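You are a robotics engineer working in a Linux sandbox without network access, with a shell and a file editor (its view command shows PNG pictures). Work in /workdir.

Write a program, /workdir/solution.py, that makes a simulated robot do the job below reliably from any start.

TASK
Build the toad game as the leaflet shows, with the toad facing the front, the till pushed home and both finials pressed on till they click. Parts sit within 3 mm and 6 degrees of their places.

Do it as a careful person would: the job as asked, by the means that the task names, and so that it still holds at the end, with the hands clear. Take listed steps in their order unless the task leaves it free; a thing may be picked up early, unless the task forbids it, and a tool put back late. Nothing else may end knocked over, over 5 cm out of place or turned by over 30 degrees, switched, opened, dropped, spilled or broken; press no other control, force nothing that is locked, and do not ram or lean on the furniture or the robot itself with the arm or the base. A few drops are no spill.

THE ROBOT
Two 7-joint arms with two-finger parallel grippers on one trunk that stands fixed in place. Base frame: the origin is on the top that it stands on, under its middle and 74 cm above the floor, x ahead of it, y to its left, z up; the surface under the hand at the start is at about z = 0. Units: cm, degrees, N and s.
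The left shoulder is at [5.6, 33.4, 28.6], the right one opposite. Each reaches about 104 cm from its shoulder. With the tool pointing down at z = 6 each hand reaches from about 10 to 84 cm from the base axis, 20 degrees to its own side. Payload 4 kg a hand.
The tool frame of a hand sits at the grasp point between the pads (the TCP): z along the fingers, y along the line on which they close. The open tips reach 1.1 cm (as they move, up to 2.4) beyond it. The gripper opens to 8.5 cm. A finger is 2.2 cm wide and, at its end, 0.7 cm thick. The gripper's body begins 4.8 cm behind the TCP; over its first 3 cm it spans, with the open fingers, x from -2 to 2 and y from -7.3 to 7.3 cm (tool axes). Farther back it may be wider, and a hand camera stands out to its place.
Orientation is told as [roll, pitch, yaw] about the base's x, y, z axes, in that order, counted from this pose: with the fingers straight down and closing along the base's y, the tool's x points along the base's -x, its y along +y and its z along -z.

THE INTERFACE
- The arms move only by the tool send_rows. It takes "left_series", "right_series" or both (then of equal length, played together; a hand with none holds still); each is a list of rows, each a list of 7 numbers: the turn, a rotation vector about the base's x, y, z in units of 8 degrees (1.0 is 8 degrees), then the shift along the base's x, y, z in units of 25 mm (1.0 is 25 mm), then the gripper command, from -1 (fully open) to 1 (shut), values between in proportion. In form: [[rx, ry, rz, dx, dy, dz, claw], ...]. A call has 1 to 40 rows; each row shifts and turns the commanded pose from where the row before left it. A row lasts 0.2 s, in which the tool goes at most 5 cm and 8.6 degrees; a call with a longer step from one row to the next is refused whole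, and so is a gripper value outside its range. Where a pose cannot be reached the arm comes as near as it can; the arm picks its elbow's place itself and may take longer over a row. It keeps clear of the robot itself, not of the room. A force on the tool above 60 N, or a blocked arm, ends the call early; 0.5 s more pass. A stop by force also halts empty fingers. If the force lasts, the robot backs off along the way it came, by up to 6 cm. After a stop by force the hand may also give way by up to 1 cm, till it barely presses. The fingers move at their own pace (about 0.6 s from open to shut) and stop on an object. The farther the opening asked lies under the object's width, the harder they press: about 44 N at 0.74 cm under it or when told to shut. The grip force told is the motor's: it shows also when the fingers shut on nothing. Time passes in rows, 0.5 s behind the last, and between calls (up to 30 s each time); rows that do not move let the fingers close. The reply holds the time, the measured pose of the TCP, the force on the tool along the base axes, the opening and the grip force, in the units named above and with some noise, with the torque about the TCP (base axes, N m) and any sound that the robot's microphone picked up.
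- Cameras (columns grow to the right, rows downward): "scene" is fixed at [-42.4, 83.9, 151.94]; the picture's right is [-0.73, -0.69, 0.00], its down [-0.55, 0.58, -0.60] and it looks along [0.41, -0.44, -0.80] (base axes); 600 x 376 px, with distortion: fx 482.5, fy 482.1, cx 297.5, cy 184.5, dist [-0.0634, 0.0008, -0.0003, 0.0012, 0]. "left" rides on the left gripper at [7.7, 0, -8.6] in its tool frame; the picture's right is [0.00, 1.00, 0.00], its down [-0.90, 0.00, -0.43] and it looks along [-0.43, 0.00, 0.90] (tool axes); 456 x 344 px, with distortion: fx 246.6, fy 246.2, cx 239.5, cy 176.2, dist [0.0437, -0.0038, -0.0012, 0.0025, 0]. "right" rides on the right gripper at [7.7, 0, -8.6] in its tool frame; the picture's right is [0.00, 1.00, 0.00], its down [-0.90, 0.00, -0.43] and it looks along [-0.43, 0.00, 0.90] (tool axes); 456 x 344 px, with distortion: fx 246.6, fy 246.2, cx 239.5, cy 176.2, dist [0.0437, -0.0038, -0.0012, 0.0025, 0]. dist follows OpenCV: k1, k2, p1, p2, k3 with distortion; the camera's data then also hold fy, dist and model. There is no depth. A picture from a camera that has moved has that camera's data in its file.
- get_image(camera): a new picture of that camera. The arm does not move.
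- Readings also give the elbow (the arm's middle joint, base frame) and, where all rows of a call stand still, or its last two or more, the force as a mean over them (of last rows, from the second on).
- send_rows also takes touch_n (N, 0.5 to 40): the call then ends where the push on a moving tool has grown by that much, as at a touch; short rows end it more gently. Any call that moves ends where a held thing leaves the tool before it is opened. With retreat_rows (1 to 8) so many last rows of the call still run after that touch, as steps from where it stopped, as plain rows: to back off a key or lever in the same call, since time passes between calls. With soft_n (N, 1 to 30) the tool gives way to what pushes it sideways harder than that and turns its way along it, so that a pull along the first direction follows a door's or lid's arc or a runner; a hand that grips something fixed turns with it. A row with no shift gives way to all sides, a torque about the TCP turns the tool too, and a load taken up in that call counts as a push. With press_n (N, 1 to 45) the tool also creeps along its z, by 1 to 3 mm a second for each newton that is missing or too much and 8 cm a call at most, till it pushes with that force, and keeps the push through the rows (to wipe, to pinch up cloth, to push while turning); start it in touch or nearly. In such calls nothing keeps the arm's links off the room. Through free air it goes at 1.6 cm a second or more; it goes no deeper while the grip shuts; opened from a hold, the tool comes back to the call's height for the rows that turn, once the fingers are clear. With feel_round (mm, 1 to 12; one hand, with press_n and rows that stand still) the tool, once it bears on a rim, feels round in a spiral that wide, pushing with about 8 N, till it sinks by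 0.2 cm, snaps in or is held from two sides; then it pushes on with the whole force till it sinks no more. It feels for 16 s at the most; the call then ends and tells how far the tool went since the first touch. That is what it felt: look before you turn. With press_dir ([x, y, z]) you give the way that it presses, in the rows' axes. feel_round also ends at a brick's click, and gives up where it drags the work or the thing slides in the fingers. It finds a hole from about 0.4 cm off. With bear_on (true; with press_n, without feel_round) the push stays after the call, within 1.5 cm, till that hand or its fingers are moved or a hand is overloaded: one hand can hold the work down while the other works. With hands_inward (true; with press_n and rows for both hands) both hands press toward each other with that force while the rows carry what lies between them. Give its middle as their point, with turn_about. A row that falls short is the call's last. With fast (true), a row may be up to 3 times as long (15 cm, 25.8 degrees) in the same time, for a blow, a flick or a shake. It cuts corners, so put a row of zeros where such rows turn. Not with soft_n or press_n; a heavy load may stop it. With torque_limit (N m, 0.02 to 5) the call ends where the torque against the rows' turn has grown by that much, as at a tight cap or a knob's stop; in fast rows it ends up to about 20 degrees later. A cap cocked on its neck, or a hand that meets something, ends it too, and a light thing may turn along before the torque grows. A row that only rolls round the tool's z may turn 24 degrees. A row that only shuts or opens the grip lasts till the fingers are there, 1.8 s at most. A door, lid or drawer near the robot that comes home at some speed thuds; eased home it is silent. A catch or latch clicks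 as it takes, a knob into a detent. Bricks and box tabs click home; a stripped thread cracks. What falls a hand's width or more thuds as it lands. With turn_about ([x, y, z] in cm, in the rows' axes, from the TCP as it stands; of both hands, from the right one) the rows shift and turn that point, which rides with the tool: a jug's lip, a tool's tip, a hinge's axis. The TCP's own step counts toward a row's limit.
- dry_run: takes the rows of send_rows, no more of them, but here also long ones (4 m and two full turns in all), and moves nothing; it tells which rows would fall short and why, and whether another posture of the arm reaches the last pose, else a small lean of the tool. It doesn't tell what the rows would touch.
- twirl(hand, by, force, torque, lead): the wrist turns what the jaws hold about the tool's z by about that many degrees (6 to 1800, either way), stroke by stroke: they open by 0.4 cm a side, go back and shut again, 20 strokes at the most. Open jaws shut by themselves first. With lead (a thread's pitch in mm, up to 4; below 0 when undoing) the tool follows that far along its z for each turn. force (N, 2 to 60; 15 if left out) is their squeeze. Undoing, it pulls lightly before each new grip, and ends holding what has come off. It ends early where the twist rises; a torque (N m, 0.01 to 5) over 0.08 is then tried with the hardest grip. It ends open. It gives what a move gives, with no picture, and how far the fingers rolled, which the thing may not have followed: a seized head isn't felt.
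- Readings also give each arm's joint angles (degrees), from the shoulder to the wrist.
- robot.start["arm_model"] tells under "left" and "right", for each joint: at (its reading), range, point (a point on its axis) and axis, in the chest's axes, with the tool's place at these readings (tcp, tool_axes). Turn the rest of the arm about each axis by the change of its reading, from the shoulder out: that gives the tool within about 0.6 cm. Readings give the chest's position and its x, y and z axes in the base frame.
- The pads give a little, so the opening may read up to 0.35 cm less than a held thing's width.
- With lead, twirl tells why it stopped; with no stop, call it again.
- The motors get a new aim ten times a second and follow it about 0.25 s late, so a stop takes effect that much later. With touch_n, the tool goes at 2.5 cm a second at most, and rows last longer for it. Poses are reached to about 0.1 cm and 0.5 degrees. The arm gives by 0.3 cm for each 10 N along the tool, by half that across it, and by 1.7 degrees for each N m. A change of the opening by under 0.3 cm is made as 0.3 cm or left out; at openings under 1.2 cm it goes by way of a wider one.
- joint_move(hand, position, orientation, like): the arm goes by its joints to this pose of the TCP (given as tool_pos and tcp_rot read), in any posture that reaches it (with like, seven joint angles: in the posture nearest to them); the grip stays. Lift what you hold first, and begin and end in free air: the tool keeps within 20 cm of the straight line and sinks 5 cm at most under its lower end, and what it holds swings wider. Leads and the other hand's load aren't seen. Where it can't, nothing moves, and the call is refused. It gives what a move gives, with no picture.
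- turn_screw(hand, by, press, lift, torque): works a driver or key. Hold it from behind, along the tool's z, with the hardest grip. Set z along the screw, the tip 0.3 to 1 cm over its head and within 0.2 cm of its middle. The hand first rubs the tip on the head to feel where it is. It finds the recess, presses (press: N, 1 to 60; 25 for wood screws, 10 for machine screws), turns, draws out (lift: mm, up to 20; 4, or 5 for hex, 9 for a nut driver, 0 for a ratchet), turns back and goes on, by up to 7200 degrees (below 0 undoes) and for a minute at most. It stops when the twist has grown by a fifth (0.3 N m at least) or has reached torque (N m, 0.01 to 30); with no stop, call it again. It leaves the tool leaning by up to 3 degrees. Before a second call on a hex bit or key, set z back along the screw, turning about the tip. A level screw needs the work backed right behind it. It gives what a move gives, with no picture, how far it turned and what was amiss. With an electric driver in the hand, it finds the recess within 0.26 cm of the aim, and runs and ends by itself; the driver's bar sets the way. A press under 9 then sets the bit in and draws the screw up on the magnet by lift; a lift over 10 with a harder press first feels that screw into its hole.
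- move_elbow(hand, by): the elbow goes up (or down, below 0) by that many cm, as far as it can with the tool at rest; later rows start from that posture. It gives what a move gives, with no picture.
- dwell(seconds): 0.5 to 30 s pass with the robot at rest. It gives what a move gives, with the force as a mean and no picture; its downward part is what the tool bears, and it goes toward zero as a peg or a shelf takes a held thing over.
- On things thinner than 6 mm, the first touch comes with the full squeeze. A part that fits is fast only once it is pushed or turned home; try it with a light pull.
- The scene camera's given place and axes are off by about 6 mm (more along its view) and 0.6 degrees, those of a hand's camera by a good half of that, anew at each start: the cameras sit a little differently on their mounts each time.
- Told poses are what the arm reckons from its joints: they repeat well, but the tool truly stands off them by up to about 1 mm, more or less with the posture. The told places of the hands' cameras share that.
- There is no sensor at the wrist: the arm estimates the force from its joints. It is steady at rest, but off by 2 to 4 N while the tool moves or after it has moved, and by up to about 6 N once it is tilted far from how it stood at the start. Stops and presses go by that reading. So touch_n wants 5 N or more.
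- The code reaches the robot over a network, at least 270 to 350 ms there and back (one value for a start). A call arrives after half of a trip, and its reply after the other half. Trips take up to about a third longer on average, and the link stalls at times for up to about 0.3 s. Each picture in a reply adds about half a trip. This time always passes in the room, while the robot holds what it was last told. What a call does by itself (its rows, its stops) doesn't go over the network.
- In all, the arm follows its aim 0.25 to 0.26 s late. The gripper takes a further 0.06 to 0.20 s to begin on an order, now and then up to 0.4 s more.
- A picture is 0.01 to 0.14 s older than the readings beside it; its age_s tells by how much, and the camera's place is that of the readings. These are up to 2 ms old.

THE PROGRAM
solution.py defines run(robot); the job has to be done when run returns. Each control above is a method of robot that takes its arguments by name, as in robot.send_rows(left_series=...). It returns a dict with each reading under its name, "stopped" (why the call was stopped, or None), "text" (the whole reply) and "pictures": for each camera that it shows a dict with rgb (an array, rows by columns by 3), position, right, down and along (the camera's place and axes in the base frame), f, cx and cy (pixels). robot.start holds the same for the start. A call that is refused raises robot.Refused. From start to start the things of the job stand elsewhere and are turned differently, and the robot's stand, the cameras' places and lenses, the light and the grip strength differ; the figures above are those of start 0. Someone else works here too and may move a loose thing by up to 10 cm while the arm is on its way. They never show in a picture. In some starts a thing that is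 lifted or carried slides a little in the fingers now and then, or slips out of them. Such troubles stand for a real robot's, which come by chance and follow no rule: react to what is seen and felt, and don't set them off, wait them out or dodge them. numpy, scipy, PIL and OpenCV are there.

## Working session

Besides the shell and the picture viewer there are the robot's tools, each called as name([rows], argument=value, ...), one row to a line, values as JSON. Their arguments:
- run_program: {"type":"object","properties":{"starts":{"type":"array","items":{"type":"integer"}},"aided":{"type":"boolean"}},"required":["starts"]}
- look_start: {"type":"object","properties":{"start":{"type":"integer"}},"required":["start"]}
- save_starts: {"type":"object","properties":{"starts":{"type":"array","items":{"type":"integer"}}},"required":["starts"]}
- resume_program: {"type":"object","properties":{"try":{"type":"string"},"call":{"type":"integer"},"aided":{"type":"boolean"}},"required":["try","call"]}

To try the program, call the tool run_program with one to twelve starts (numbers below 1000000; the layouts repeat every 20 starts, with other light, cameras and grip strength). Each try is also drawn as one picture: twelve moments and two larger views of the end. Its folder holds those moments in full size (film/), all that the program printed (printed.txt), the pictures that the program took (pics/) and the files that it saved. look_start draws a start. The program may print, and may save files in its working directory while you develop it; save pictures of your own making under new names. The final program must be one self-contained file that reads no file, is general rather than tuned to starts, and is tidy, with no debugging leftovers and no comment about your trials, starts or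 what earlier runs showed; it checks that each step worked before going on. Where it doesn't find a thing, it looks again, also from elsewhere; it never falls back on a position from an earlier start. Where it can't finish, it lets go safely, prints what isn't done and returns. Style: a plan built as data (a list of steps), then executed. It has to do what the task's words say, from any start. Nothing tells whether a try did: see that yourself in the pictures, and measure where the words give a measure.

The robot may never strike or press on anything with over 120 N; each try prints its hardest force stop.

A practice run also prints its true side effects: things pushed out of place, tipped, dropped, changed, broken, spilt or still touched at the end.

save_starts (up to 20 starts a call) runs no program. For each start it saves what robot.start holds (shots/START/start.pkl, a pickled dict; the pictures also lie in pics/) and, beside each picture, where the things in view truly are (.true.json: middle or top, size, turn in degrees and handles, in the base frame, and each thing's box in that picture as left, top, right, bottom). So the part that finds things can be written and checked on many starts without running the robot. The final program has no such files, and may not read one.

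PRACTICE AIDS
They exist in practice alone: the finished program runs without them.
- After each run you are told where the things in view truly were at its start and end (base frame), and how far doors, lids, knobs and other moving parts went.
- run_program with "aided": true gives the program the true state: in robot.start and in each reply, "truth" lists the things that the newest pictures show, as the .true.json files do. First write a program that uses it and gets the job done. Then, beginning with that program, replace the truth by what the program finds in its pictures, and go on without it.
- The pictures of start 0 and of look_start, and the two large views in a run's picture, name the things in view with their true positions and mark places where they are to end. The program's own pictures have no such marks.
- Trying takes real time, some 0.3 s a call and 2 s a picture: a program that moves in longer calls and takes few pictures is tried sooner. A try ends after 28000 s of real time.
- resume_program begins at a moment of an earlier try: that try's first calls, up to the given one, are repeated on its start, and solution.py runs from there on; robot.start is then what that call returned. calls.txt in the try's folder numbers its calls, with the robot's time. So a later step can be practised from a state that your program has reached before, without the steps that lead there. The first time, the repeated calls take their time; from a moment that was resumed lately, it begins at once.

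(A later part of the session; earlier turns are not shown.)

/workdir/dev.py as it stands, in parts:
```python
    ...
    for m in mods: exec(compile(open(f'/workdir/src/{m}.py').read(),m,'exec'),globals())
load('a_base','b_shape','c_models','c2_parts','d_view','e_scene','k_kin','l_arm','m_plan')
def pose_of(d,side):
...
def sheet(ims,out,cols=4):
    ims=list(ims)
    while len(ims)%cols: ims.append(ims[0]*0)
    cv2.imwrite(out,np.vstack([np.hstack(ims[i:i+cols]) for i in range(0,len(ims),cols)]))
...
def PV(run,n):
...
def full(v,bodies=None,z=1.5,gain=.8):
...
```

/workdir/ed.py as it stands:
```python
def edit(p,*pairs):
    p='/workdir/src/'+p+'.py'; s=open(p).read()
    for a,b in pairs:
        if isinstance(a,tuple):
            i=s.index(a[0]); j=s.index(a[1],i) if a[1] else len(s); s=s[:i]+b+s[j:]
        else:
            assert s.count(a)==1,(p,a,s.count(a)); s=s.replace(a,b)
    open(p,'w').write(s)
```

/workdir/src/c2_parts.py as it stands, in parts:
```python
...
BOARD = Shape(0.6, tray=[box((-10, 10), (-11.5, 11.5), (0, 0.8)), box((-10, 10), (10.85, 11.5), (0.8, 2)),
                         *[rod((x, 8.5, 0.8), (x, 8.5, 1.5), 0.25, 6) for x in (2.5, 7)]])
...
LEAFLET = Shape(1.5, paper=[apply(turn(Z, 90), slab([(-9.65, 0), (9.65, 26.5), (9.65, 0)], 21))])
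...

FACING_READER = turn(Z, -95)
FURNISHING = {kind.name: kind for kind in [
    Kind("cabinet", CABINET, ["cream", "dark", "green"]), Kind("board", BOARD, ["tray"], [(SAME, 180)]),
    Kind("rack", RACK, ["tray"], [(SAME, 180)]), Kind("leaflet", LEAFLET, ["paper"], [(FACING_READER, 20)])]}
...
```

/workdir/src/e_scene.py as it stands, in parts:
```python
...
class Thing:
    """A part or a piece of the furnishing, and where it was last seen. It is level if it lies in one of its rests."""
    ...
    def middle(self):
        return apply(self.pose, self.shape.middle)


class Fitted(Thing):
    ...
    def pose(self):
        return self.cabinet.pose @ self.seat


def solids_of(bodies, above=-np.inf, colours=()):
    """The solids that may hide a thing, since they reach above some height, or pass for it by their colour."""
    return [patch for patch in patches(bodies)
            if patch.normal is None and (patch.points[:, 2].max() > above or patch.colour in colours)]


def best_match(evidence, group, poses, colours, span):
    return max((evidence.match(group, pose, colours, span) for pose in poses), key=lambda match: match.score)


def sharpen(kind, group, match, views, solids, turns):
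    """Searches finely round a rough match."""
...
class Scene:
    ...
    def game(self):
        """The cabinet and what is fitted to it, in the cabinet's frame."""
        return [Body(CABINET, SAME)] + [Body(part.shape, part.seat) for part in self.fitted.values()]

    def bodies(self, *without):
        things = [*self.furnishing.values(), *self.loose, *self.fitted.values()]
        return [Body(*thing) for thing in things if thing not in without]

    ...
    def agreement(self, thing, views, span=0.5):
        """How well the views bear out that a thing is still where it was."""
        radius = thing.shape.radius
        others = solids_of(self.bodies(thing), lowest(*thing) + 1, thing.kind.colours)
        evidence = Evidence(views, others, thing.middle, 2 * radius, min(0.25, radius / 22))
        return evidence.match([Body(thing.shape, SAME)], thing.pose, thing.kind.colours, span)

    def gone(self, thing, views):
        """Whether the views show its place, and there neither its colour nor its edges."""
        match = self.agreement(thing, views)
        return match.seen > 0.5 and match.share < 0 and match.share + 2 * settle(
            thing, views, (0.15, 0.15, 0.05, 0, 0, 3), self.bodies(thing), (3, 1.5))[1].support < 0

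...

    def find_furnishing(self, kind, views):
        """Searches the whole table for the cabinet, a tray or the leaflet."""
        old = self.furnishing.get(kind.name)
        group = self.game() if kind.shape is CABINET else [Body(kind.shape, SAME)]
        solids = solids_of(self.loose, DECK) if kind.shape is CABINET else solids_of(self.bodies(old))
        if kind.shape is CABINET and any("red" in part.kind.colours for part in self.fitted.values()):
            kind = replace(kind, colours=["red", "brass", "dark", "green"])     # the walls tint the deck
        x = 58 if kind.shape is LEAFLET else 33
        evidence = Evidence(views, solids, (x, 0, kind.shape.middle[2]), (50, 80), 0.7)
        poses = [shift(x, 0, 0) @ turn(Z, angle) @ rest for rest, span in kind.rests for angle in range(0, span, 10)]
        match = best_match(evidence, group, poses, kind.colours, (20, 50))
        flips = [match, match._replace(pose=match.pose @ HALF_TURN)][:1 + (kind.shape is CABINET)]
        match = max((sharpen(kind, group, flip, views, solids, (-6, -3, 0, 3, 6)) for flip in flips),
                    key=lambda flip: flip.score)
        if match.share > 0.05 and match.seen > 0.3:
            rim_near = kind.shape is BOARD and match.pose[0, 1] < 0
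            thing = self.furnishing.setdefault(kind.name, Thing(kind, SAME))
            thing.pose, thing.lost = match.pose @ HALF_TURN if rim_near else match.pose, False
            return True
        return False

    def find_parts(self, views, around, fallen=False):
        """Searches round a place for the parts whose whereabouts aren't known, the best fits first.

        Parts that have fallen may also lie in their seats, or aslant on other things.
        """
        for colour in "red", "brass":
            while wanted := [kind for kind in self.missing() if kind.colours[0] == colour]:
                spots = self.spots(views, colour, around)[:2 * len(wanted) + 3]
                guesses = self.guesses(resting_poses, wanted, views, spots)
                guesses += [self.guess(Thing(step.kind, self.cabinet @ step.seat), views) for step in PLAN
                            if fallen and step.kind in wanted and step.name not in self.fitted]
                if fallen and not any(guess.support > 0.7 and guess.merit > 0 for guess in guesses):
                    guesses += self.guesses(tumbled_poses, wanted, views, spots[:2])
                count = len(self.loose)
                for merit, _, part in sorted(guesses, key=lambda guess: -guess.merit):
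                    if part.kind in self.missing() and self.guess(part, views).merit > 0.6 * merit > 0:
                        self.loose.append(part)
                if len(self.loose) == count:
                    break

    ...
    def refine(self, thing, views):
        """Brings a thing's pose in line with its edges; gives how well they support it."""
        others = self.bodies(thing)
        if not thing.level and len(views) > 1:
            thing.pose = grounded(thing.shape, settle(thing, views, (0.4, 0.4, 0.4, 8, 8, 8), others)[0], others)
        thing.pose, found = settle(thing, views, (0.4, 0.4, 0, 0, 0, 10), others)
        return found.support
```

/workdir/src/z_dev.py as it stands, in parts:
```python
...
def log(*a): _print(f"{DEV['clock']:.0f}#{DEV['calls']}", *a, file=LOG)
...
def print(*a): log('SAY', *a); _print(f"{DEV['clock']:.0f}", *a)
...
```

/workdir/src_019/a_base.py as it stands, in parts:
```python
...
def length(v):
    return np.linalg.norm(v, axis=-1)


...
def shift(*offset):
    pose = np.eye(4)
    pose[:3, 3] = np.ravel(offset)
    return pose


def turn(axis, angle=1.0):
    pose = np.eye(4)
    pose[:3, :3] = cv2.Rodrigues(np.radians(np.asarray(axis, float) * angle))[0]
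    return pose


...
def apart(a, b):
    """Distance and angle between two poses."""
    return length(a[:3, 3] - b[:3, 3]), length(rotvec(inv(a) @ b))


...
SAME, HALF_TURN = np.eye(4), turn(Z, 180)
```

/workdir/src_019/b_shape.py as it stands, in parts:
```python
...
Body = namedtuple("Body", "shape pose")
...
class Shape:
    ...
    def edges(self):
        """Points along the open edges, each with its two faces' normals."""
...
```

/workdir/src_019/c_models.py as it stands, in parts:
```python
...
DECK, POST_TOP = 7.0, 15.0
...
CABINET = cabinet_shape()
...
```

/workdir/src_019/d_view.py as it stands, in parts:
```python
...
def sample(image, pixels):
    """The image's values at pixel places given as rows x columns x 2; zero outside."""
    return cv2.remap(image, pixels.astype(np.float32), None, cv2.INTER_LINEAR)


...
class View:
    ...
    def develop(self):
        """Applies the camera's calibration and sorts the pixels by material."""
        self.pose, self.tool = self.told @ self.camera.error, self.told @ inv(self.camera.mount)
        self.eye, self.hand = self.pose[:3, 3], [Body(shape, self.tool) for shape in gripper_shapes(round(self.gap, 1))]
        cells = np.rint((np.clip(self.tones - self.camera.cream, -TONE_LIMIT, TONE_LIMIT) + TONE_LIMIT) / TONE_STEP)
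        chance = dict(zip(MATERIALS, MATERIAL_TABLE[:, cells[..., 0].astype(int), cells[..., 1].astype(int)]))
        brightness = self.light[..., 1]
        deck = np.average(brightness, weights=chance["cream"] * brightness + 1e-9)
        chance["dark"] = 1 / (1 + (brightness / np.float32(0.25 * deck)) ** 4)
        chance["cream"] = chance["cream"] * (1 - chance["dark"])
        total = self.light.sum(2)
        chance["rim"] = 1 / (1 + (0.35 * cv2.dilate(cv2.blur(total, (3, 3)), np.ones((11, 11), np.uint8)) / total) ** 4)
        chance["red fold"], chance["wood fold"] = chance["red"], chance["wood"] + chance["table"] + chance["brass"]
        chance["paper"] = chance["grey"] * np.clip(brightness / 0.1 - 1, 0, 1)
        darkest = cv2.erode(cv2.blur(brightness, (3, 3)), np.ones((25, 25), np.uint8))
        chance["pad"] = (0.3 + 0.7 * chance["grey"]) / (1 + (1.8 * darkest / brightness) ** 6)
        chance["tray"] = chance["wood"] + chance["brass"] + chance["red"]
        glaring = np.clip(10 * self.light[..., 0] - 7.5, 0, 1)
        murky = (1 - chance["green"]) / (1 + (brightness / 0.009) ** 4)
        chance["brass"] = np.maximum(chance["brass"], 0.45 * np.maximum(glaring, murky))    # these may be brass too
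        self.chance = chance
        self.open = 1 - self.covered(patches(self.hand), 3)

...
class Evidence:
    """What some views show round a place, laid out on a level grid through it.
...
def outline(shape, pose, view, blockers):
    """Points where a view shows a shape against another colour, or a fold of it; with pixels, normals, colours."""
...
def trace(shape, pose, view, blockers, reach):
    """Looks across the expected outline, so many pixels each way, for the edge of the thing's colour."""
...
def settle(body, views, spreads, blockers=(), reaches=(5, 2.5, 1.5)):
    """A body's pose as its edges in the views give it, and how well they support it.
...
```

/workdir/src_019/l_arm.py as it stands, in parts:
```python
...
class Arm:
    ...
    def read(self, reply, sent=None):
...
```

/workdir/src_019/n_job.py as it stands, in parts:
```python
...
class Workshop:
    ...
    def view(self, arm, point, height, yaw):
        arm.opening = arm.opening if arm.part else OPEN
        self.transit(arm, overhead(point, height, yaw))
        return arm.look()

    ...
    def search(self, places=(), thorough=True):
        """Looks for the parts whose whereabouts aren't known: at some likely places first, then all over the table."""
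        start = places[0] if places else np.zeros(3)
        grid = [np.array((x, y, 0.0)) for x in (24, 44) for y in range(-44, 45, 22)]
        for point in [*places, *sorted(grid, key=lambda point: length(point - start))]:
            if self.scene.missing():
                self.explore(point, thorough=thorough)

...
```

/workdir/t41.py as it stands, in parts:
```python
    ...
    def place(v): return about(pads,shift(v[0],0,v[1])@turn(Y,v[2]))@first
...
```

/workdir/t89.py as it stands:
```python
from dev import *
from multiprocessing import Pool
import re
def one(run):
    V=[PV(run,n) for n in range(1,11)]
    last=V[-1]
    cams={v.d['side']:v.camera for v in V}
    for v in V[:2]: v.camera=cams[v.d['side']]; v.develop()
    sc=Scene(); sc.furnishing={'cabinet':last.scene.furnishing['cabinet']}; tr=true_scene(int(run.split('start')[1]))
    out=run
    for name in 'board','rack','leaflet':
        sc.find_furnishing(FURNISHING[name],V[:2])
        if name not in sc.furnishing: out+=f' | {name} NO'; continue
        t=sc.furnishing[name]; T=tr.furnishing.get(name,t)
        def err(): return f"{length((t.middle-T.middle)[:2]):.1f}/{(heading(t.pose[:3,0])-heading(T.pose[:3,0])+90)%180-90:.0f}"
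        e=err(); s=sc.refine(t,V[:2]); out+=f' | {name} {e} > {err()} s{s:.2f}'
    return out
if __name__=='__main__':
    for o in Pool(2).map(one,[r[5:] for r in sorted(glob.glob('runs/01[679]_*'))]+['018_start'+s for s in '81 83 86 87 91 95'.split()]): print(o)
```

View /workdir/tmp/a.png

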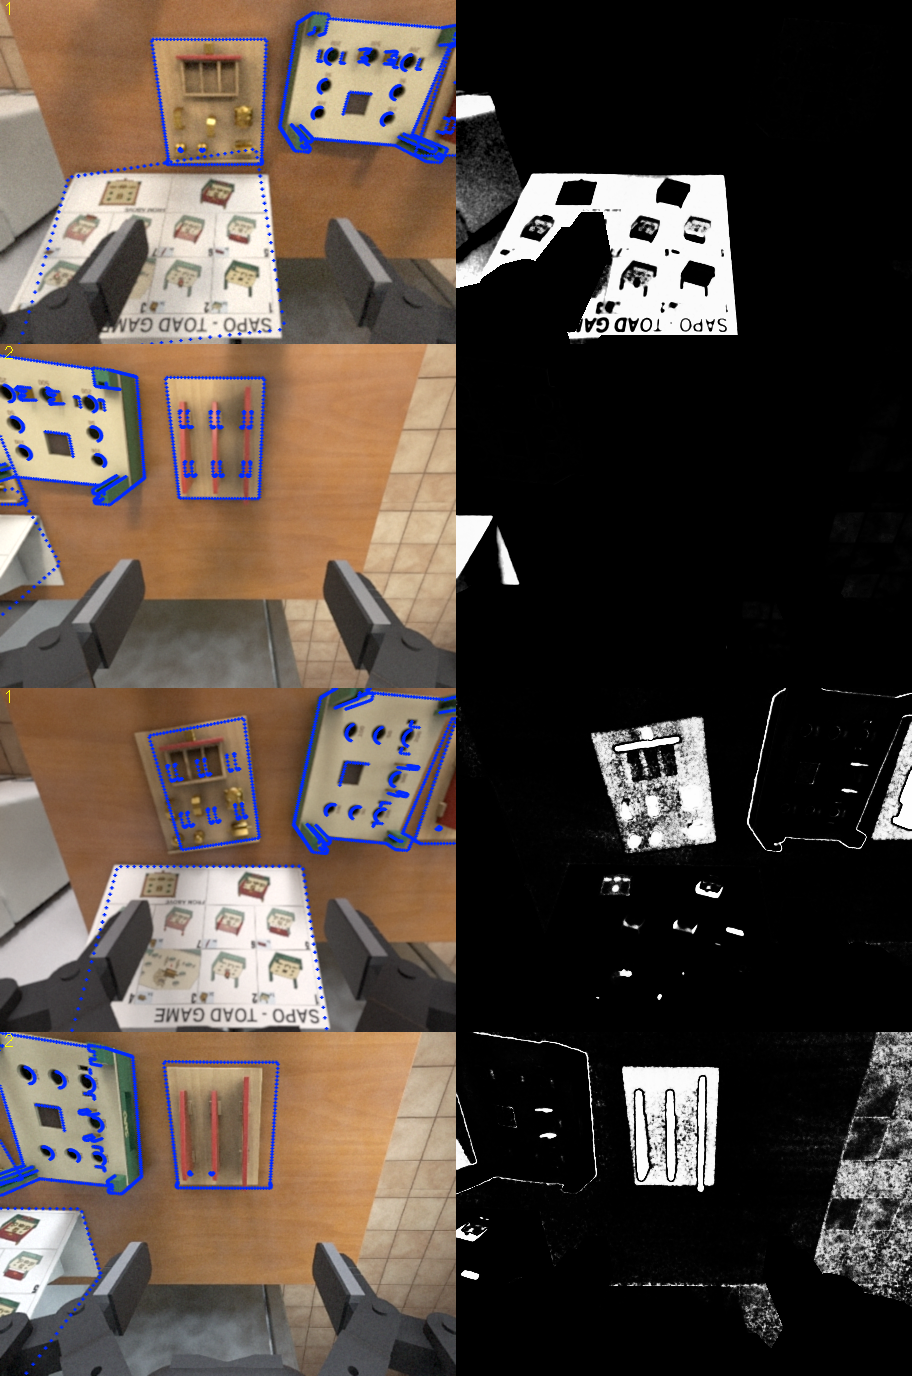

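```bash
cd /workdir && python - <<'EOF'
from ed import edit
edit('d_view',('''        chance["paper"] = chance["grey"] * np.clip(brightness / 0.1 - 1, 0, 1)
''','''        blank = chance["grey"] * np.clip(brightness / 0.1 - 1, 0, 1)
        chance["paper"] = cv2.morphologyEx(cv2.medianBlur(blank, 5), cv2.MORPH_CLOSE, np.ones((31, 31), np.uint8))
'''))
edit('e_scene',(('    def find_furnishing(self','    def find_parts('),'''    def find_furnishing(self, kind, views):
        """Searches the whole table for the cabinet, a tray or the leaflet; gives the score of the find, or 0."""
        old = self.furnishing.get(kind.name)
        group = self.game() if kind.shape is CABINET else [Body(kind.shape, SAME)]
        solids = solids_of(self.loose, DECK) if kind.shape is CABINET else solids_of(self.bodies(old), 2.5, ["tray"])
        if kind.shape is CABINET and any("red" in part.kind.colours for part in self.fitted.values()):
            kind = replace(kind, colours=["red", "brass", "dark", "green"])     # the walls tint the deck
        x = 58 if kind.shape is LEAFLET else 33
        evidence = Evidence(views, solids, (x, 0, kind.shape.middle[2]), (50, 80), 0.7)
        poses = [shift(x, 0, 0) @ turn(Z, angle) @ rest for rest, span in kind.rests for angle in range(0, span, 10)]
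        match = best_match(evidence, group, poses, kind.colours, (20, 50))
        flips = [match, match._replace(pose=match.pose @ HALF_TURN)][:1 + (kind.shape is CABINET)]
        match = max((sharpen(kind, group, flip, views, solids, (-6, -3, 0, 3, 6)) for flip in flips),
                    key=lambda flip: flip.score)
        if match.share < 0.05 or match.seen < 0.3:
            return 0
        rim_near = kind.shape is BOARD and match.pose[0, 1] < 0
        thing = self.furnishing.setdefault(kind.name, Thing(kind, SAME))
        thing.pose, thing.lost = match.pose @ HALF_TURN if rim_near else match.pose, False
        return match.score

    def find_trays(self, views):
        """The two trays look alike, so each gets the first choice once, and the better outcome counts."""
        others, outcomes = {name: thing for name, thing in self.furnishing.items() if name not in TRAYS}, []
        for names in itertools.permutations(TRAYS):
            self.furnishing = dict(others)
            outcomes.append((sum(self.find_furnishing(FURNISHING[name], views) for name in names), self.furnishing))
        self.furnishing = max(outcomes, key=lambda outcome: outcome[0])[1]

'''))
edit('e_scene',('solids_of(self.bodies(old), 2.5, ["tray"])','solids_of(self.bodies(old), 2.5, kind.colours)'))
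edit('c2_parts',('FACING_READER = turn(Z, -95)\n','TRAYS, FACING_READER = ("board", "rack"), turn(Z, -95)\n'))
EOF
python - <<'EOF'
s=open('/workdir/t89.py').read()
s=s.replace("""    out=run
    for name in 'board','rack','leaflet':
        sc.find_furnishing(FURNISHING[name],V[:2])
""","""    out=run; sc.find_trays(V[:2]); sc.find_furnishing(FURNISHING['leaflet'],V[:2])
    for name in 'board','rack','leaflet':
""")
open('/workdir/t89.py','w').write(s)
EOF
OMP_NUM_THREADS=1 python t89.py
```

```text
016_start42 | board 0.1/1 > 0.5/1 s0.93 | rack 0.5/-1 > 0.7/-0 s0.55 | leaflet 0.3/-0 > 0.4/0 s0.85
016_start43 | board 0.4/-0 > 0.6/0 s0.67 | rack 0.2/0 > 0.1/0 s0.85 | leaflet 0.5/-0 > 0.2/0 s0.47
016_start45 | board 0.3/-0 > 0.1/-0 s0.94 | rack 0.2/0 > 0.1/0 s0.86 | leaflet 0.4/-0 > 0.2/-1 s0.63
016_start46 | board 0.2/-0 > 0.6/0 s0.70 | rack 0.1/0 > 0.0/-0 s0.98 | leaflet 0.2/1 > 0.2/1 s0.78
016_start47 | board 0.2/1 > 0.6/1 s0.86 | rack 0.1/0 > 0.1/-0 s0.92 | leaflet 0.6/0 > 0.6/0 s0.72
016_start48 | board 0.3/-0 > 0.7/0 s0.66 | rack 0.1/0 > 0.2/0 s0.93 | leaflet 0.6/1 > 0.7/0 s0.74
016_start49 | board 0.3/-0 > 0.3/-0 s0.90 | rack 0.2/0 > 0.3/-0 s0.96 | leaflet 0.4/-0 > 0.3/0 s0.67
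016_start50 | board 0.5/-0 > 0.3/-0 s0.53 | rack 0.4/0 > 0.2/0 s0.80 | leaflet 0.3/1 > 0.3/-0 s0.69
016_start51 | board 0.1/-0 > 0.0/1 s0.97 | rack 0.0/0 > 0.0/0 s0.89 | leaflet 0.7/1 > 0.4/0 s0.77
016_start52 | board 0.1/0 > 0.5/-0 s0.81 | rack 0.0/0 > 0.0/0 s0.70 | leaflet 0.5/-1 > 0.5/-0 s0.61
016_start55 | board 0.3/-0 > 0.5/0 s0.71 | rack 0.1/0 > 0.6/-0 s0.87 | leaflet 1.0/1 > 0.4/0 s0.68
016_start59 | board 0.2/-0 > 0.1/-0 s0.98 | rack 0.2/0 > 0.6/0 s0.87 | leaflet 0.4/-0 > 0.4/0 s0.72
017_start60 | board 0.2/-0 > 0.4/0 s0.81 | rack 0.5/1 > 0.3/0 s0.72 | leaflet 0.4/-1 > 0.3/-0 s0.58
017_start61 | board 0.1/-0 > 0.8/0 s0.65 | rack 0.2/0 > 0.4/-0 s0.67 | leaflet 1.0/1 > 0.6/-0 s0.43
017_start62 | board 0.3/1 > 0.3/0 s0.93 | rack 0.7/0 > 0.7/-0 s0.62 | leaflet 0.5/-2 > 0.2/-0 s0.74
017_start64 | board 0.3/1 > 0.6/1 s0.80 | rack 0.1/0 > 0.1/0 s1.02 | leaflet 0.3/0 > 0.3/-0 s0.88
017_start65 | board 0.3/-0 > 0.7/0 s0.89 | rack 0.2/0 > 0.3/0 s0.97 | leaflet 0.4/1 > 0.3/-0 s0.76
017_start68 | board 0.3/-0 > 0.5/1 s0.79 | rack 0.1/0 > 0.0/-0 s0.87 | leaflet 0.6/-1 > 0.5/1 s0.72
017_start70 | board 0.1/-0 > 0.7/-0 s0.67 | rack 0.1/1 > 0.7/1 s0.69 | leaflet 0.7/1 > 0.5/-0 s0.67
017_start72 | board 0.3/0 > 0.0/0 s0.87 | rack 0.0/0 > 0.0/0 s0.79 | leaflet 0.6/-1 > 0.7/0 s0.69
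017_start73 | board 0.1/-1 > 0.5/0 s0.84 | rack 0.2/0 > 0.1/-0 s0.98 | leaflet 0.6/-0 > 0.4/-0 s0.74
017_start74 | board 0.0/0 > 0.0/0 s0.56 | rack 0.0/0 > 0.0/0 s0.63 | leaflet 0.1/1 > 0.2/0 s0.50
017_start76 | board 0.2/-1 > 0.1/-0 s0.82 | rack 0.1/0 > 0.0/0 s1.00 | leaflet 0.4/1 > 0.3/0 s0.72
017_start78 | board 0.2/1 > 0.1/0 s0.96 | rack 1.0/0 > 1.0/1 s0.71 | leaflet 0.3/0 > 0.5/0 s0.76
019_start102 | board 0.1/1 > 0.7/1 s0.95 | rack 0.5/-1 > 0.8/0 s0.63 | leaflet 0.4/-2 > 0.3/0 s0.65
019_start103 | board 0.2/-0 > 0.6/0 s0.86 | rack 0.3/-1 > 0.2/0 s0.87 | leaflet 0.9/-0 > 0.5/-0 s0.62
019_start105 | board 0.3/-0 > 0.6/-0 s0.87 | rack 0.3/0 > 0.4/0 s0.93 | leaflet 0.3/-0 > 0.3/-1 s0.75
019_start107 | board 0.1/-1 > 0.7/0 s0.86 | rack 0.3/1 > 0.5/-0 s0.76 | leaflet 0.5/1 > 0.6/0 s0.77
019_start109 | board 0.1/-1 > 0.3/0 s0.88 | rack 0.2/0 > 0.3/0 s0.92 | leaflet 0.3/1 > 0.4/0 s0.68
019_start110 | board 0.2/-0 > 0.3/-0 s0.80 | rack 0.2/-1 > 1.0/1 s0.57 | leaflet 0.7/1 > 0.6/-0 s0.65
019_start112 | board 0.1/1 > 0.1/0 s0.84 | rack 0.0/0 > 0.0/0 s0.87 | leaflet 0.6/-1 > 0.6/0 s0.66
019_start114 | board 0.0/0 > 0.0/0 s0.51 | rack 0.0/0 > 0.0/0 s0.52 | leaflet 0.5/4 > 1.1/2 s0.47
019_start115 | board 0.4/-0 > 0.6/0 s0.74 | rack 0.1/0 > 0.2/0 s0.91 | leaflet 0.6/3 > 0.3/1 s0.59
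019_start117 | board 0.2/-0 > 0.5/-0 s0.68 | rack 0.2/0 > 1.2/-0 s0.81 | leaflet 0.2/-0 > 0.6/0 s0.72
019_start118 | board 0.1/1 > 0.4/1 s0.86 | rack 0.5/-1 > 0.3/0 s0.72 | leaflet 1.5/0 > 1.1/0 s0.70
019_start119 | board 0.2/-0 > 0.1/-0 s1.00 | rack 0.3/0 > 0.4/1 s0.70 | leaflet 0.7/-3 > 0.5/1 s0.69
018_start81 | board 0.4/-0 > 0.2/-0 s0.56 | rack 0.2/0 > 0.1/0 s0.83 | leaflet 0.5/2 > 0.3/-0 s0.74
018_start83 | board 0.4/-0 > 0.8/0 s0.78 | rack 0.2/0 > 0.1/0 s0.76 | leaflet 0.7/1 > 0.3/-0 s0.68
018_start86 | board 0.2/-0 > 0.6/0 s0.78 | rack 0.1/0 > 0.1/-0 s0.99 | leaflet 0.5/1 > 0.4/-0 s0.63
018_start87 | board 0.2/-0 > 0.8/0 s0.97 | rack 0.1/0 > 0.1/0 s0.98 | leaflet 0.5/1 > 0.6/0 s0.83
018_start91 | board 0.4/1 > 0.4/1 s0.94 | rack 0.0/0 > 0.0/0 s0.82 | leaflet 0.5/1 > 0.4/0 s0.47
018_start95 | board 0.4/-0 > 0.5/0 s0.85 | rack 0.2/0 > 0.3/0 s0.92 | leaflet 1.1/0 > 0.6/0 s0.64
```

```bash
cd /workdir && python - <<'EOF'
from ed import edit
edit('e_scene',('''    def find_parts(self, views, around, fallen=False):''','''    def revise(self, thing, views):
        """Searches anew for a tray or the leaflet if the views show its place but not its edges."""
        before, support = thing.pose, self.refine(thing, views)
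        if support < 0.4 and self.agreement(thing, views).seen > 0.6 and self.find_furnishing(thing.kind, views):
            if self.refine(thing, views) > max(support + 0.15, 0.4):
                return
        thing.pose = before

    def find_parts(self, views, around, fallen=False):'''))
EOF
cat > t91.py <<'EOF'
from dev import *
from multiprocessing import Pool
import re
def one(a):
    run,i,j=a; rng=np.random.default_rng(i); V=[PV(run,n) for n in range(i,j+1)]; sc=V[-1].scene; out=f'{run}:{i}'; t0=time.time()
    for name in 'board','rack','leaflet':
        t=sc.furnishing[name]; P=t.pose; m=sc.agreement(t,V); s=sc.refine(t,V); t.pose=P
        sc.revise(t,V); e0=apart(t.pose,P)[0]
        t.pose=shift(rng.uniform(3,10)*turn(Z,rng.uniform(0,360))[:3,0])@P@turn(Z,rng.uniform(-10,10)); d=apart(t.pose,P)[0]; Q=t.pose; s2=sc.refine(t,V); t.pose=Q
        sc.revise(t,V); out+=f' | {name[0]} seen {m.seen:.1f} s{s:.2f} e{e0:.1f}; s{s2:.2f} {d:.0f}>{apart(t.pose,P)[0]:.1f}'; t.pose=P
    return out+f' {time.time()-t0:.0f}s'
if __name__=='__main__':
    A=[]
    for r in sorted(glob.glob('runs/01[89]_*')):
        A+=[(r[5:],int(m[1]),int(m[2])) for m in re.finditer(r'EXPLORED views (\d+) (\d+)',open(r+'/log.txt').read())][:3]
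    for o in Pool(2).map(one,A): print(o)
EOF
OMP_NUM_THREADS=1 python t91.py
```

```text
018_start60:26 | b seen 2.5 s0.66 e0.0; s0.29 6>0.2 | r seen 0.4 s0.41 e0.0; s0.05 8>0.6 | l seen 0.2 s0.84 e0.0; s0.03 7>7.4 2s
018_start60:52 | b seen 0.3 s0.75 e0.0; s0.05 7>7.3 | r seen 2.7 s0.59 e0.0; s0.33 3>0.1 | l seen 0.0 s0.82 e0.0; s0.44 6>5.8 2s
018_start60:64 | b seen 0.0 s0.00 e0.0; s0.03 10>9.6 | r seen 3.5 s0.90 e0.0; s0.03 5>0.1 | l seen 0.0 s0.73 e0.0; s0.00 10>9.9 2s
018_start64:28 | b seen 2.7 s0.67 e0.0; s0.04 9>0.0 | r seen 0.1 s0.48 e0.0; s0.27 3>3.2 | l seen 0.2 s0.94 e0.0; s0.06 9>9.1 2s
018_start64:50 | b seen 0.1 s0.41 e0.0; s0.13 9>8.5 | r seen 3.0 s0.69 e0.0; s0.13 10>0.2 | l seen 0.0 s0.85 e0.0; s0.07 3>3.5 2s
018_start64:82 | b seen 3.4 s0.73 e0.0; s0.05 10>0.0 | r seen 0.6 s0.56 e0.0; s0.06 10>9.9 | l seen 0.1 s0.86 e0.0; s0.08 5>4.6 2s
018_start68:28 | b seen 2.8 s0.86 e0.0; s0.03 9>0.1 | r seen 0.0 s0.00 e0.0; s0.00 3>3.2 | l seen 0.2 s0.08 e0.0; s0.04 9>9.1 2s
018_start68:50 | b seen 0.1 s0.75 e0.0; s0.00 9>8.5 | r seen 3.4 s0.74 e0.0; s0.15 10>0.1 | l seen 0.0 s0.02 e0.0; s0.02 3>3.5 2s
018_start72:28 | b seen 2.8 s0.84 e0.0; s0.03 9>0.0 | r seen 0.0 s0.00 e0.0; s0.00 3>3.2 | l seen 0.2 s0.92 e0.0; s0.08 9>9.1 2s
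018_start72:33 | b seen 2.8 s0.79 e0.0; s0.03 6>0.0 | r seen 0.0 s0.00 e0.0; s0.10 5>4.8 | l seen 0.2 s0.89 e0.0; s0.04 8>8.3 2s
018_start72:55 | b seen 0.1 s0.74 e0.0; s0.00 9>8.8 | r seen 2.9 s0.76 e0.0; s0.43 5>4.6 | l seen 0.0 s0.84 e0.0; s0.00 8>7.9 1s
018_start73:28 | b seen 2.9 s0.75 e0.0; s0.04 9>0.1 | r seen 0.0 s0.00 e0.0; s0.00 3>3.2 | l seen 0.2 s0.87 e0.0; s0.16 9>9.1 2s
018_start73:53 | b seen 0.7 s0.65 e0.0; s0.38 3>3.1 | r seen 2.8 s0.64 e0.0; s0.06 10>0.1 | l seen 0.0 s0.93 e0.0; s0.01 9>8.7 2s
018_start73:58 | b seen 0.1 s0.51 e0.0; s0.00 5>5.2 | r seen 3.9 s0.87 e0.0; s0.05 4>0.1 | l seen 0.0 s0.56 e0.0; s0.03 5>5.1 2s
018_start76:22 | b seen 2.9 s0.83 e0.0; s0.07 6>0.2 | r seen 0.0 s0.00 e0.0; s0.00 8>7.6 | l seen 0.2 s0.96 e0.0; s0.06 9>9.0 2s
018_start76:29 | b seen 2.5 s0.79 e0.0; s0.31 3>0.2 | r seen 0.5 s0.45 e0.0; s0.09 5>4.9 | l seen 0.1 s0.92 e0.0; s0.02 6>5.8 2s
018_start76:41 | b seen 2.6 s0.73 e0.0; s0.02 10>0.1 | r seen 0.0 s0.00 e0.0; s0.00 9>8.8 | l seen 0.2 s0.93 e0.0; s0.02 7>6.6 1s
018_start81:24 | b seen 2.8 s0.68 e0.0; s0.04 5>0.0 | r seen 0.0 s0.00 e0.0; s0.01 7>6.5 | l seen 0.2 s0.92 e0.0; s0.12 9>9.1 1s
018_start81:58 | b seen 1.3 s0.74 e0.0; s0.04 5>0.5 | r seen 2.7 s0.63 e0.0; s0.03 4>0.2 | l seen 0.0 s0.76 e0.0; s0.02 5>5.1 2s
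018_start81:72 | b seen 0.5 s0.55 e0.0; s0.36 9>8.9 | r seen 3.7 s0.78 e0.0; s0.37 4>0.2 | l seen 0.0 s0.69 e0.0; s0.01 7>7.0 2s
018_start83:22 | b seen 3.1 s0.67 e0.0; s0.04 6>0.1 | r seen 0.0 s0.00 e0.0; s0.00 8>7.6 | l seen 0.2 s0.86 e0.0; s0.06 9>9.0 2s
018_start83:36 | b seen 0.0 s0.00 e0.0; s0.00 4>4.3 | r seen 2.9 s0.65 e0.0; s0.04 6>0.1 | l seen 0.0 s0.00 e0.0; s0.00 7>6.7 2s
018_start86:39 | b seen 1.1 s0.74 e0.0; s0.17 7>0.7 | r seen 2.5 s0.70 e0.0; s0.06 5>0.3 | l seen 0.0 s0.89 e0.0; s0.39 4>4.1 2s
018_start86:66 | b seen 2.9 s0.78 e0.0; s0.02 9>0.0 | r seen 0.0 s0.00 e0.0; s0.00 7>7.4 | l seen 0.3 s0.83 e0.0; s0.05 4>3.7 2s
018_start91:24 | b seen 2.5 s0.62 e0.0; s0.03 5>0.1 | r seen 0.0 s0.39 e0.0; s0.02 7>6.5 | l seen 0.3 s0.49 e0.0; s0.05 9>9.1 2s
018_start91:29 | b seen 2.6 s0.70 e0.0; s0.42 3>3.4 | r seen 0.0 s0.02 e0.0; s0.00 5>4.9 | l seen 0.3 s0.56 e0.0; s0.06 6>5.8 1s
018_start91:39 | b seen 2.8 s0.70 e0.0; s0.03 7>0.1 | r seen 0.0 s0.00 e0.0; s0.01 5>5.1 | l seen 0.2 s0.63 e0.0; s0.10 4>4.1 2s
018_start95:24 | b seen 2.8 s0.74 e0.0; s0.04 5>0.1 | r seen 0.1 s0.33 e0.0; s0.04 7>6.5 | l seen 0.3 s0.89 e0.0; s0.08 9>9.1 2s
018_start95:42 | b seen 0.0 s0.00 e0.0; s0.00 8>8.4 | r seen 2.9 s0.62 e0.0; s0.04 8>0.1 | l seen 0.0 s0.77 e0.0; s0.02 8>8.3 2s
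018_start95:50 | b seen 1.0 s0.55 e0.0; s0.05 9>0.3 | r seen 1.1 s0.65 e0.0; s0.23 10>0.4 | l seen 0.1 s1.05 e0.0; s0.13 3>3.5 2s
019_start102:63 | b seen 3.9 s0.76 e0.0; s0.42 7>6.9 | r seen 0.0 s0.00 e0.0; s0.00 7>6.5 | l seen 0.1 s0.90 e0.0; s0.21 6>5.6 1s
019_start103:22 | b seen 3.0 s0.80 e0.0; s0.06 6>0.1 | r seen 0.0 s0.00 e0.0; s0.00 8>7.6 | l seen 0.2 s0.95 e0.0; s0.04 9>9.0 2s
019_start107:18 | b seen 2.6 s0.71 e0.0; s0.19 6>0.1 | r seen 0.1 s0.49 e0.0; s0.29 4>3.6 | l seen 0.3 s0.87 e0.0; s0.09 8>7.5 2s
019_start107:35 | b seen 0.0 s0.00 e0.0; s0.00 5>5.4 | r seen 2.9 s0.65 e0.0; s0.05 10>0.3 | l seen 0.0 s0.00 e0.0; s0.00 6>6.2 2s
019_start107:76 | b seen 3.9 s0.78 e0.0; s0.51 9>8.6 | r seen 0.0 s0.00 e0.0; s0.00 8>8.0 | l seen 0.1 s0.88 e0.0; s0.04 7>6.9 1s
019_start109:67 | b seen 2.8 s0.75 e0.0; s0.04 6>0.1 | r seen 0.0 s0.00 e0.0; s0.00 5>5.1 | l seen 0.3 s0.83 e0.0; s0.10 5>5.2 2s
019_start109:78 | b seen 2.2 s0.79 e0.0; s0.03 6>0.1 | r seen 0.0 s0.00 e0.0; s0.00 9>8.9 | l seen 0.2 s0.82 e0.0; s0.04 6>5.7 1s
019_start109:87 | b seen 3.8 s0.62 e0.0; s0.05 7>0.2 | r seen 0.0 s0.00 e0.0; s0.00 6>6.4 | l seen 0.2 s0.85 e0.0; s0.11 7>6.8 1s
019_start112:60 | b seen 1.0 s0.70 e0.0; s0.12 5>0.6 | r seen 2.8 s0.86 e0.0; s0.04 10>0.1 | l seen 0.1 s0.91 e0.0; s0.33 10>9.8 2s
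019_start115:62 | b seen 2.9 s0.73 e0.0; s0.21 7>0.1 | r seen 0.0 s0.00 e0.0; s0.00 5>5.0 | l seen 0.2 s0.89 e0.0; s0.04 7>6.6 1s
019_start117:61 | b seen 2.6 s0.64 e0.0; s0.11 6>0.1 | r seen 0.0 s0.00 e0.0; s0.00 8>8.0 | l seen 0.4 s0.08 e0.0; s0.06 10>10.0 2s
019_start117:65 | b seen 2.6 s0.64 e0.0; s0.37 3>0.1 | r seen 0.0 s0.00 e0.0; s0.00 5>4.6 | l seen 0.4 s0.08 e0.0; s0.10 5>5.0 2s
019_start117:69 | b seen 2.6 s0.69 e0.0; s0.19 7>0.1 | r seen 0.0 s0.00 e0.0; s0.00 8>8.1 | l seen 0.4 s0.08 e0.0; s0.06 7>6.8 2s
019_start118:46 | b seen 0.0 s0.00 e0.0; s0.00 9>9.3 | r seen 4.0 s0.84 e0.0; s0.05 7>0.2 | l seen 0.0 s0.45 e0.0; s0.00 7>7.4 1s
019_start119:24 | b seen 2.3 s0.69 e0.0; s0.03 5>0.1 | r seen 0.6 s0.66 e0.0; s0.05 7>0.4 | l seen 0.2 s0.20 e0.0; s0.06 9>9.1 2s
019_start119:59 | b seen 2.4 s0.76 e0.0; s0.02 7>0.1 | r seen 0.0 s0.00 e0.0; s0.00 6>5.6 | l seen 0.2 s0.90 e0.0; s0.08 3>3.0 1s
```

```bash
cd /workdir && python - <<'EOF'
from ed import edit
edit('e_scene',(('    def revise(self, thing, views):','    def find_parts(self, views, around'),'''    def revise(self, kind, views):
        """Searches anew for a tray or the leaflet that isn't known, or whose place shows without its edges."""
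        thing = self.furnishing.get(kind.name)
        if not thing:
            self.find_furnishing(kind, views)
        elif self.agreement(thing, views).seen > 0.6:
            support = self.refine(thing, views)
            before = thing.pose
            if support < 0.55 and self.find_furnishing(kind, views) and self.refine(thing, views) < support + 0.2:
                thing.pose = before

'''))
edit('n_job',('''            for name in "board", "rack", "leaflet":
                self.scene.find_furnishing(FURNISHING[name], views)
''','''            self.scene.find_trays(views)
            self.scene.find_furnishing(FURNISHING["leaflet"], views)
'''),
('''        for name in FURNISHING.keys() - scene.furnishing.keys():
            scene.find_furnishing(FURNISHING[name], views)
        scene.loose = [part for part in scene.loose if not part.lost and not scene.gone(part, views)]
        known = len(scene.loose)
        views += earlier
        scene.find_parts(views, point, thorough)
        trays = [scene.furnishing[name] for name in ("board", "rack") if name in scene.furnishing]
        for thing in scene.loose[known:] + [tray for tray in trays if length(tray.middle - point) < 8]:
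            scene.refine(thing, views)
''','''        scene.loose = [part for part in scene.loose if not part.lost and not scene.gone(part, views)]
        known = len(scene.loose)
        views += earlier
        for name in *TRAYS, "leaflet":
            scene.revise(FURNISHING[name], views)
        scene.find_parts(views, point, thorough)
        for part in scene.loose[known:]:
            scene.refine(part, views)
'''),
('''        near = [arm for arm in self.arms if arm.outward * point[1] > -15]
        arm = min(near, key=lambda arm: (arm.parked, -arm.outward * point[1]))
''','''        arm = min(self.arms, key=lambda arm: (
            bool(arm.part), arm.outward * point[1] < -15, arm.parked, -arm.outward * point[1]))
'''),
('''        """The arm that is to look at a place."""''','''        """The arm that is to look at a place: one whose camera isn't blocked by a part, and that is near."""'''))
EOF
cat > t92.py <<'EOF'
from dev import *
import re
from multiprocessing import Pool
def one(run):
    L=open(run+'/log.txt').read().split('\n'); out=[]
    for i,l in enumerate(L):
        m=re.search(r'LOOK (\d+) . (sight<slide_in|sight<enter|slide_in<deliver)',l)
        if m and 'measure cabinet' in L[i+1]:
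            v=PV(run[5:],int(m[1])); sc=v.scene; c=sc.furnishing['cabinet']
            n=len(outline(CABINET,c.pose,v,[*v.hand,*sc.bodies(c)])[0])
            p,f=settle(c,[v],(0.3,0.3,0,0,0,1.5),sc.bodies(c),(7,3,1.5))
            e=np.array(re.search(r'\[(.*?)\]',L[i+1])[1].split(),float)
            out.append(f"{m[1]}:{m[2][-5:]} n{n} s{L[i+1].split()[-1]}>{f.support:.2f} d{length(e[:2]):.2f}>{length(f.values[:2]):.2f}")
    return out and run[5:]+' '+' | '.join(out)
if __name__=='__main__':
    for o in Pool(2).map(one,sorted(glob.glob('runs/01[6-9]_*'))):
        if o: print(o)
EOF
python - <<'EOF'
import sys; sys.path.insert(0,'/workdir')
from ed import edit
edit('d_view',('''def sample(image, pixels):
    """The image's values at pixel places given as rows x columns x 2; zero outside."""
    return cv2.remap(image, pixels.astype(np.float32), None, cv2.INTER_LINEAR)''','''def sample(image, pixels, outside=cv2.BORDER_CONSTANT):
    """The image's values at pixel places given as rows x columns x 2; by default zero outside."""
    return cv2.remap(image, pixels.astype(np.float32), None, cv2.INTER_LINEAR, borderMode=outside)'''),
('''        light, chance = sample(view.light, places), sample(view.chance[colour], places)''',
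'''        light, chance = (sample(image, places, cv2.BORDER_REPLICATE) for image in (view.light, view.chance[colour]))'''))
EOF
OMP_NUM_THREADS=1 python t92.py | cut -c1-200
```

```text
016_start43 62:de_in n60 s0.45>0.45 d0.12>0.12 | 64:enter n29 s0.92>0.92 d0.05>0.05 | 65:liver n75 s0.63>0.65 d0.07>0.07
016_start45 69:de_in n72 s1.03>1.03 d0.13>0.13 | 71:de_in n117 s0.31>0.31 d0.13>0.14 | 73:enter n24 s0.91>0.91 d0.01>0.02 | 74:liver n53 s0.55>0.55 d0.06>0.04
016_start46 75:de_in n73 s1.01>1.01 d0.10>0.10 | 77:enter n28 s0.89>0.89 d0.03>0.03 | 78:liver n88 s0.56>0.57 d0.02>0.02
016_start47 75:de_in n73 s1.01>1.01 d0.10>0.11 | 77:de_in n116 s0.43>0.43 d0.13>0.13 | 79:enter n27 s0.93>0.93 d0.01>0.02 | 80:liver n69 s0.44>0.45 d0.07>0.07
016_start48 69:de_in n72 s1.05>1.05 d0.04>0.04 | 71:enter n25 s0.92>0.92 d0.03>0.03 | 72:liver n55 s0.68>0.68 d0.12>0.12
016_start49 81:de_in n37 s0.67>0.67 d0.10>0.10 | 83:enter n30 s0.92>0.92 d0.02>0.02 | 84:liver n77 s0.54>0.57 d0.04>0.03
016_start50 65:de_in n72 s0.41>0.41 d0.12>0.12 | 67:enter n26 s0.86>0.86 d0.01>0.01 | 68:liver n64 s0.35>0.36 d0.06>0.06
016_start51 65:de_in n73 s0.95>0.95 d0.06>0.06 | 67:enter n25 s0.92>0.92 d0.03>0.03 | 68:liver n63 s0.63>0.63 d0.01>0.01
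016_start55 68:de_in n26 s0.83>0.83 d0.20>0.20 | 70:enter n27 s0.93>0.93 d0.01>0.01 | 71:liver n64 s0.58>0.58 d0.08>0.08
016_start59 68:de_in n70 s0.85>0.85 d0.11>0.12 | 70:enter n26 s0.82>0.82 d0.04>0.04 | 71:liver n72 s0.32>0.35 d0.05>0.02
017_start61 73:de_in n71 s0.94>0.95 d0.03>0.03 | 75:enter n26 s0.90>0.90 d0.04>0.04 | 76:liver n70 s0.55>0.56 d0.10>0.09
017_start62 79:de_in n71 s1.01>1.01 d0.16>0.15 | 81:enter n25 s0.83>0.83 d0.01>0.01 | 82:liver n66 s0.36>0.38 d0.04>0.05
017_start65 77:de_in n74 s1.02>1.02 d0.07>0.07 | 79:enter n25 s0.92>0.92 d0.00>0.00 | 80:liver n57 s0.44>0.44 d0.05>0.05
017_start70 79:de_in n139 s0.41>0.40 d0.12>0.12 | 81:enter n30 s0.93>0.93 d0.06>0.06 | 82:liver n77 s0.60>0.58 d0.09>0.09
017_start73 85:de_in n72 s0.91>0.91 d0.13>0.13 | 87:enter n26 s0.82>0.82 d0.04>0.03 | 88:liver n72 s0.48>0.50 d0.05>0.05
017_start74 82:de_in n38 s0.61>0.61 d0.05>0.05 | 84:enter n27 s0.87>0.87 d0.05>0.05 | 85:liver n67 s0.57>0.57 d0.08>0.08
017_start78 73:de_in n172 s0.82>0.82 d0.12>0.12 | 75:enter n32 s0.34>0.34 d0.14>0.14 | 76:liver n101 s0.56>0.56 d0.08>0.08
018_start64 99:de_in n139 s0.83>0.83 d0.14>0.13 | 101:enter n27 s0.81>0.81 d0.17>0.18 | 102:liver n86 s0.70>0.70 d0.20>0.20
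018_start68 80:de_in n71 s1.04>1.04 d0.10>0.10 | 82:enter n24 s0.92>0.92 d0.00>0.00 | 83:liver n58 s0.57>0.57 d0.11>0.12
018_start73 94:de_in n73 s0.89>0.89 d0.12>0.13 | 96:enter n26 s0.79>0.79 d0.04>0.04 | 97:liver n70 s0.42>0.42 d0.08>0.08
018_start76 127:de_in n73 s1.03>1.03 d0.09>0.09 | 129:enter n25 s0.93>0.93 d0.01>0.01 | 130:liver n55 s0.51>0.51 d0.03>0.03
018_start83 75:de_in n39 s0.68>0.68 d0.07>0.07 | 77:enter n30 s0.94>0.94 d0.00>0.00 | 78:liver n78 s0.53>0.53 d0.01>0.01
018_start86 86:de_in n73 s1.01>1.01 d0.04>0.04 | 88:de_in n71 s0.99>0.99 d0.09>0.08 | 90:de_in n72 s0.99>0.99 d0.08>0.08 | 92:enter n25 s0.89>0.89 d0.00>0.00 | 93:liver n75 s0.45>0.45 d0.01>0.01
018_start91 91:de_in n76 s0.94>0.94 d0.16>0.16 | 93:enter n29 s0.90>0.90 d0.07>0.08
018_start95 109:de_in n43 s0.70>0.70 d0.09>0.09 | 111:enter n29 s0.91>0.91 d0.00>0.01 | 112:liver n74 s0.57>0.57 d0.05>0.05
019_start102 69:de_in n28 s0.79>0.79 d0.23>0.23 | 71:enter n27 s0.92>0.92 d0.03>0.03 | 72:liver n66 s0.55>0.55 d0.08>0.08
019_start103 69:de_in n25 s0.73>0.73 d0.19>0.19 | 71:enter n26 s0.93>0.93 d0.03>0.03 | 72:liver n70 s0.57>0.57 d0.04>0.04
019_start105 61:de_in n111 s1.00>1.00 d0.04>0.04 | 63:enter n24 s0.91>0.91 d0.03>0.04 | 64:liver n63 s0.48>0.48 d0.04>0.05
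019_start107 82:de_in n27 s0.87>0.87 d0.07>0.07 | 84:enter n26 s0.92>0.92 d0.09>0.09 | 85:liver n65 s0.48>0.48 d0.09>0.08
019_start109 93:de_in n72 s0.87>0.87 d0.12>0.12 | 95:enter n24 s0.78>0.78 d0.00>0.00 | 96:liver n66 s0.46>0.45 d0.06>0.06
019_start110 64:de_in n24 s0.84>0.84 d0.05>0.06 | 66:enter n26 s0.87>0.87 d0.04>0.04 | 67:liver n60 s0.54>0.54 d0.01>0.02
019_start112 89:de_in n77 s1.01>1.01 d0.14>0.14 | 91:enter n27 s0.93>0.93 d0.02>0.02 | 92:liver n74 s0.53>0.53 d0.04>0.04
019_start114 65:de_in n56 s0.15>0.15 d0.09>0.09 | 77:de_in n106 s0.44>0.44 d0.17>0.17 | 79:enter n23 s0.81>0.81 d0.01>0.01 | 80:liver n54 s0.47>0.47 d0.02>0.03
019_start115 75:de_in n44 s0.71>0.71 d0.09>0.10 | 77:enter n28 s0.92>0.92 d0.03>0.03 | 78:liver n73 s0.54>0.54 d0.05>0.05
019_start118 74:de_in n34 s0.57>0.57 d0.16>0.16 | 76:enter n28 s0.92>0.92 d0.01>0.01 | 77:liver n75 s0.46>0.46 d0.04>0.04
019_start119 84:de_in n72 s1.03>1.03 d0.07>0.07 | 86:enter n25 s0.83>0.83 d0.01>0.01 | 87:liver n48 s0.26>0.26 d0.04>0.04
```

```bash
cd /workdir && cat > t93.py <<'EOF'
from dev import *
ims=[]
for run,n in eval(sys.argv[1]):
    v=PV(run,n); sc=v.scene; c=sc.furnishing['cabinet']; z=2.6
    im=full(v,[],z=z,gain=.6)
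    pts,pix,nor,col=outline(CABINET,c.pose,v,[*v.hand,*sc.bodies(c)]); t=trace(CABINET,c.pose,v,[*v.hand,*sc.bodies(c)],3)
    for p,q,w in zip(pix,t.pixels,t.weights):
        cv2.circle(im,tuple(np.int32((p+.5)*z)),1,(255,0,0),-1); cv2.circle(im,tuple(np.int32((q+.5)*z)),2,(0,int(255*min(w,1)),int(255*(1-min(w,1)))),-1)
    ims.append(im[:int(sys.argv[2])]); print(run,n,Counter(col),t.weights.mean())
sheet(ims,'tmp/a.png',1)
EOF
OMP_NUM_THREADS=1 python t93.py "[('019_start114',65),('016_start50',65),('016_start45',71),('017_start78',75)]" 260
```

```text
019_start114 65 Counter({np.str_('green'): 56}) 0.1583813440350909
016_start50 65 Counter({np.str_('cream'): 45, np.str_('green'): 27}) 1.0424109110218636
016_start45 71 Counter({np.str_('green'): 109, np.str_('cream'): 8}) 0.3813062364024053
017_start78 75 Counter({np.str_('green'): 32}) 0.21163829040537846
```

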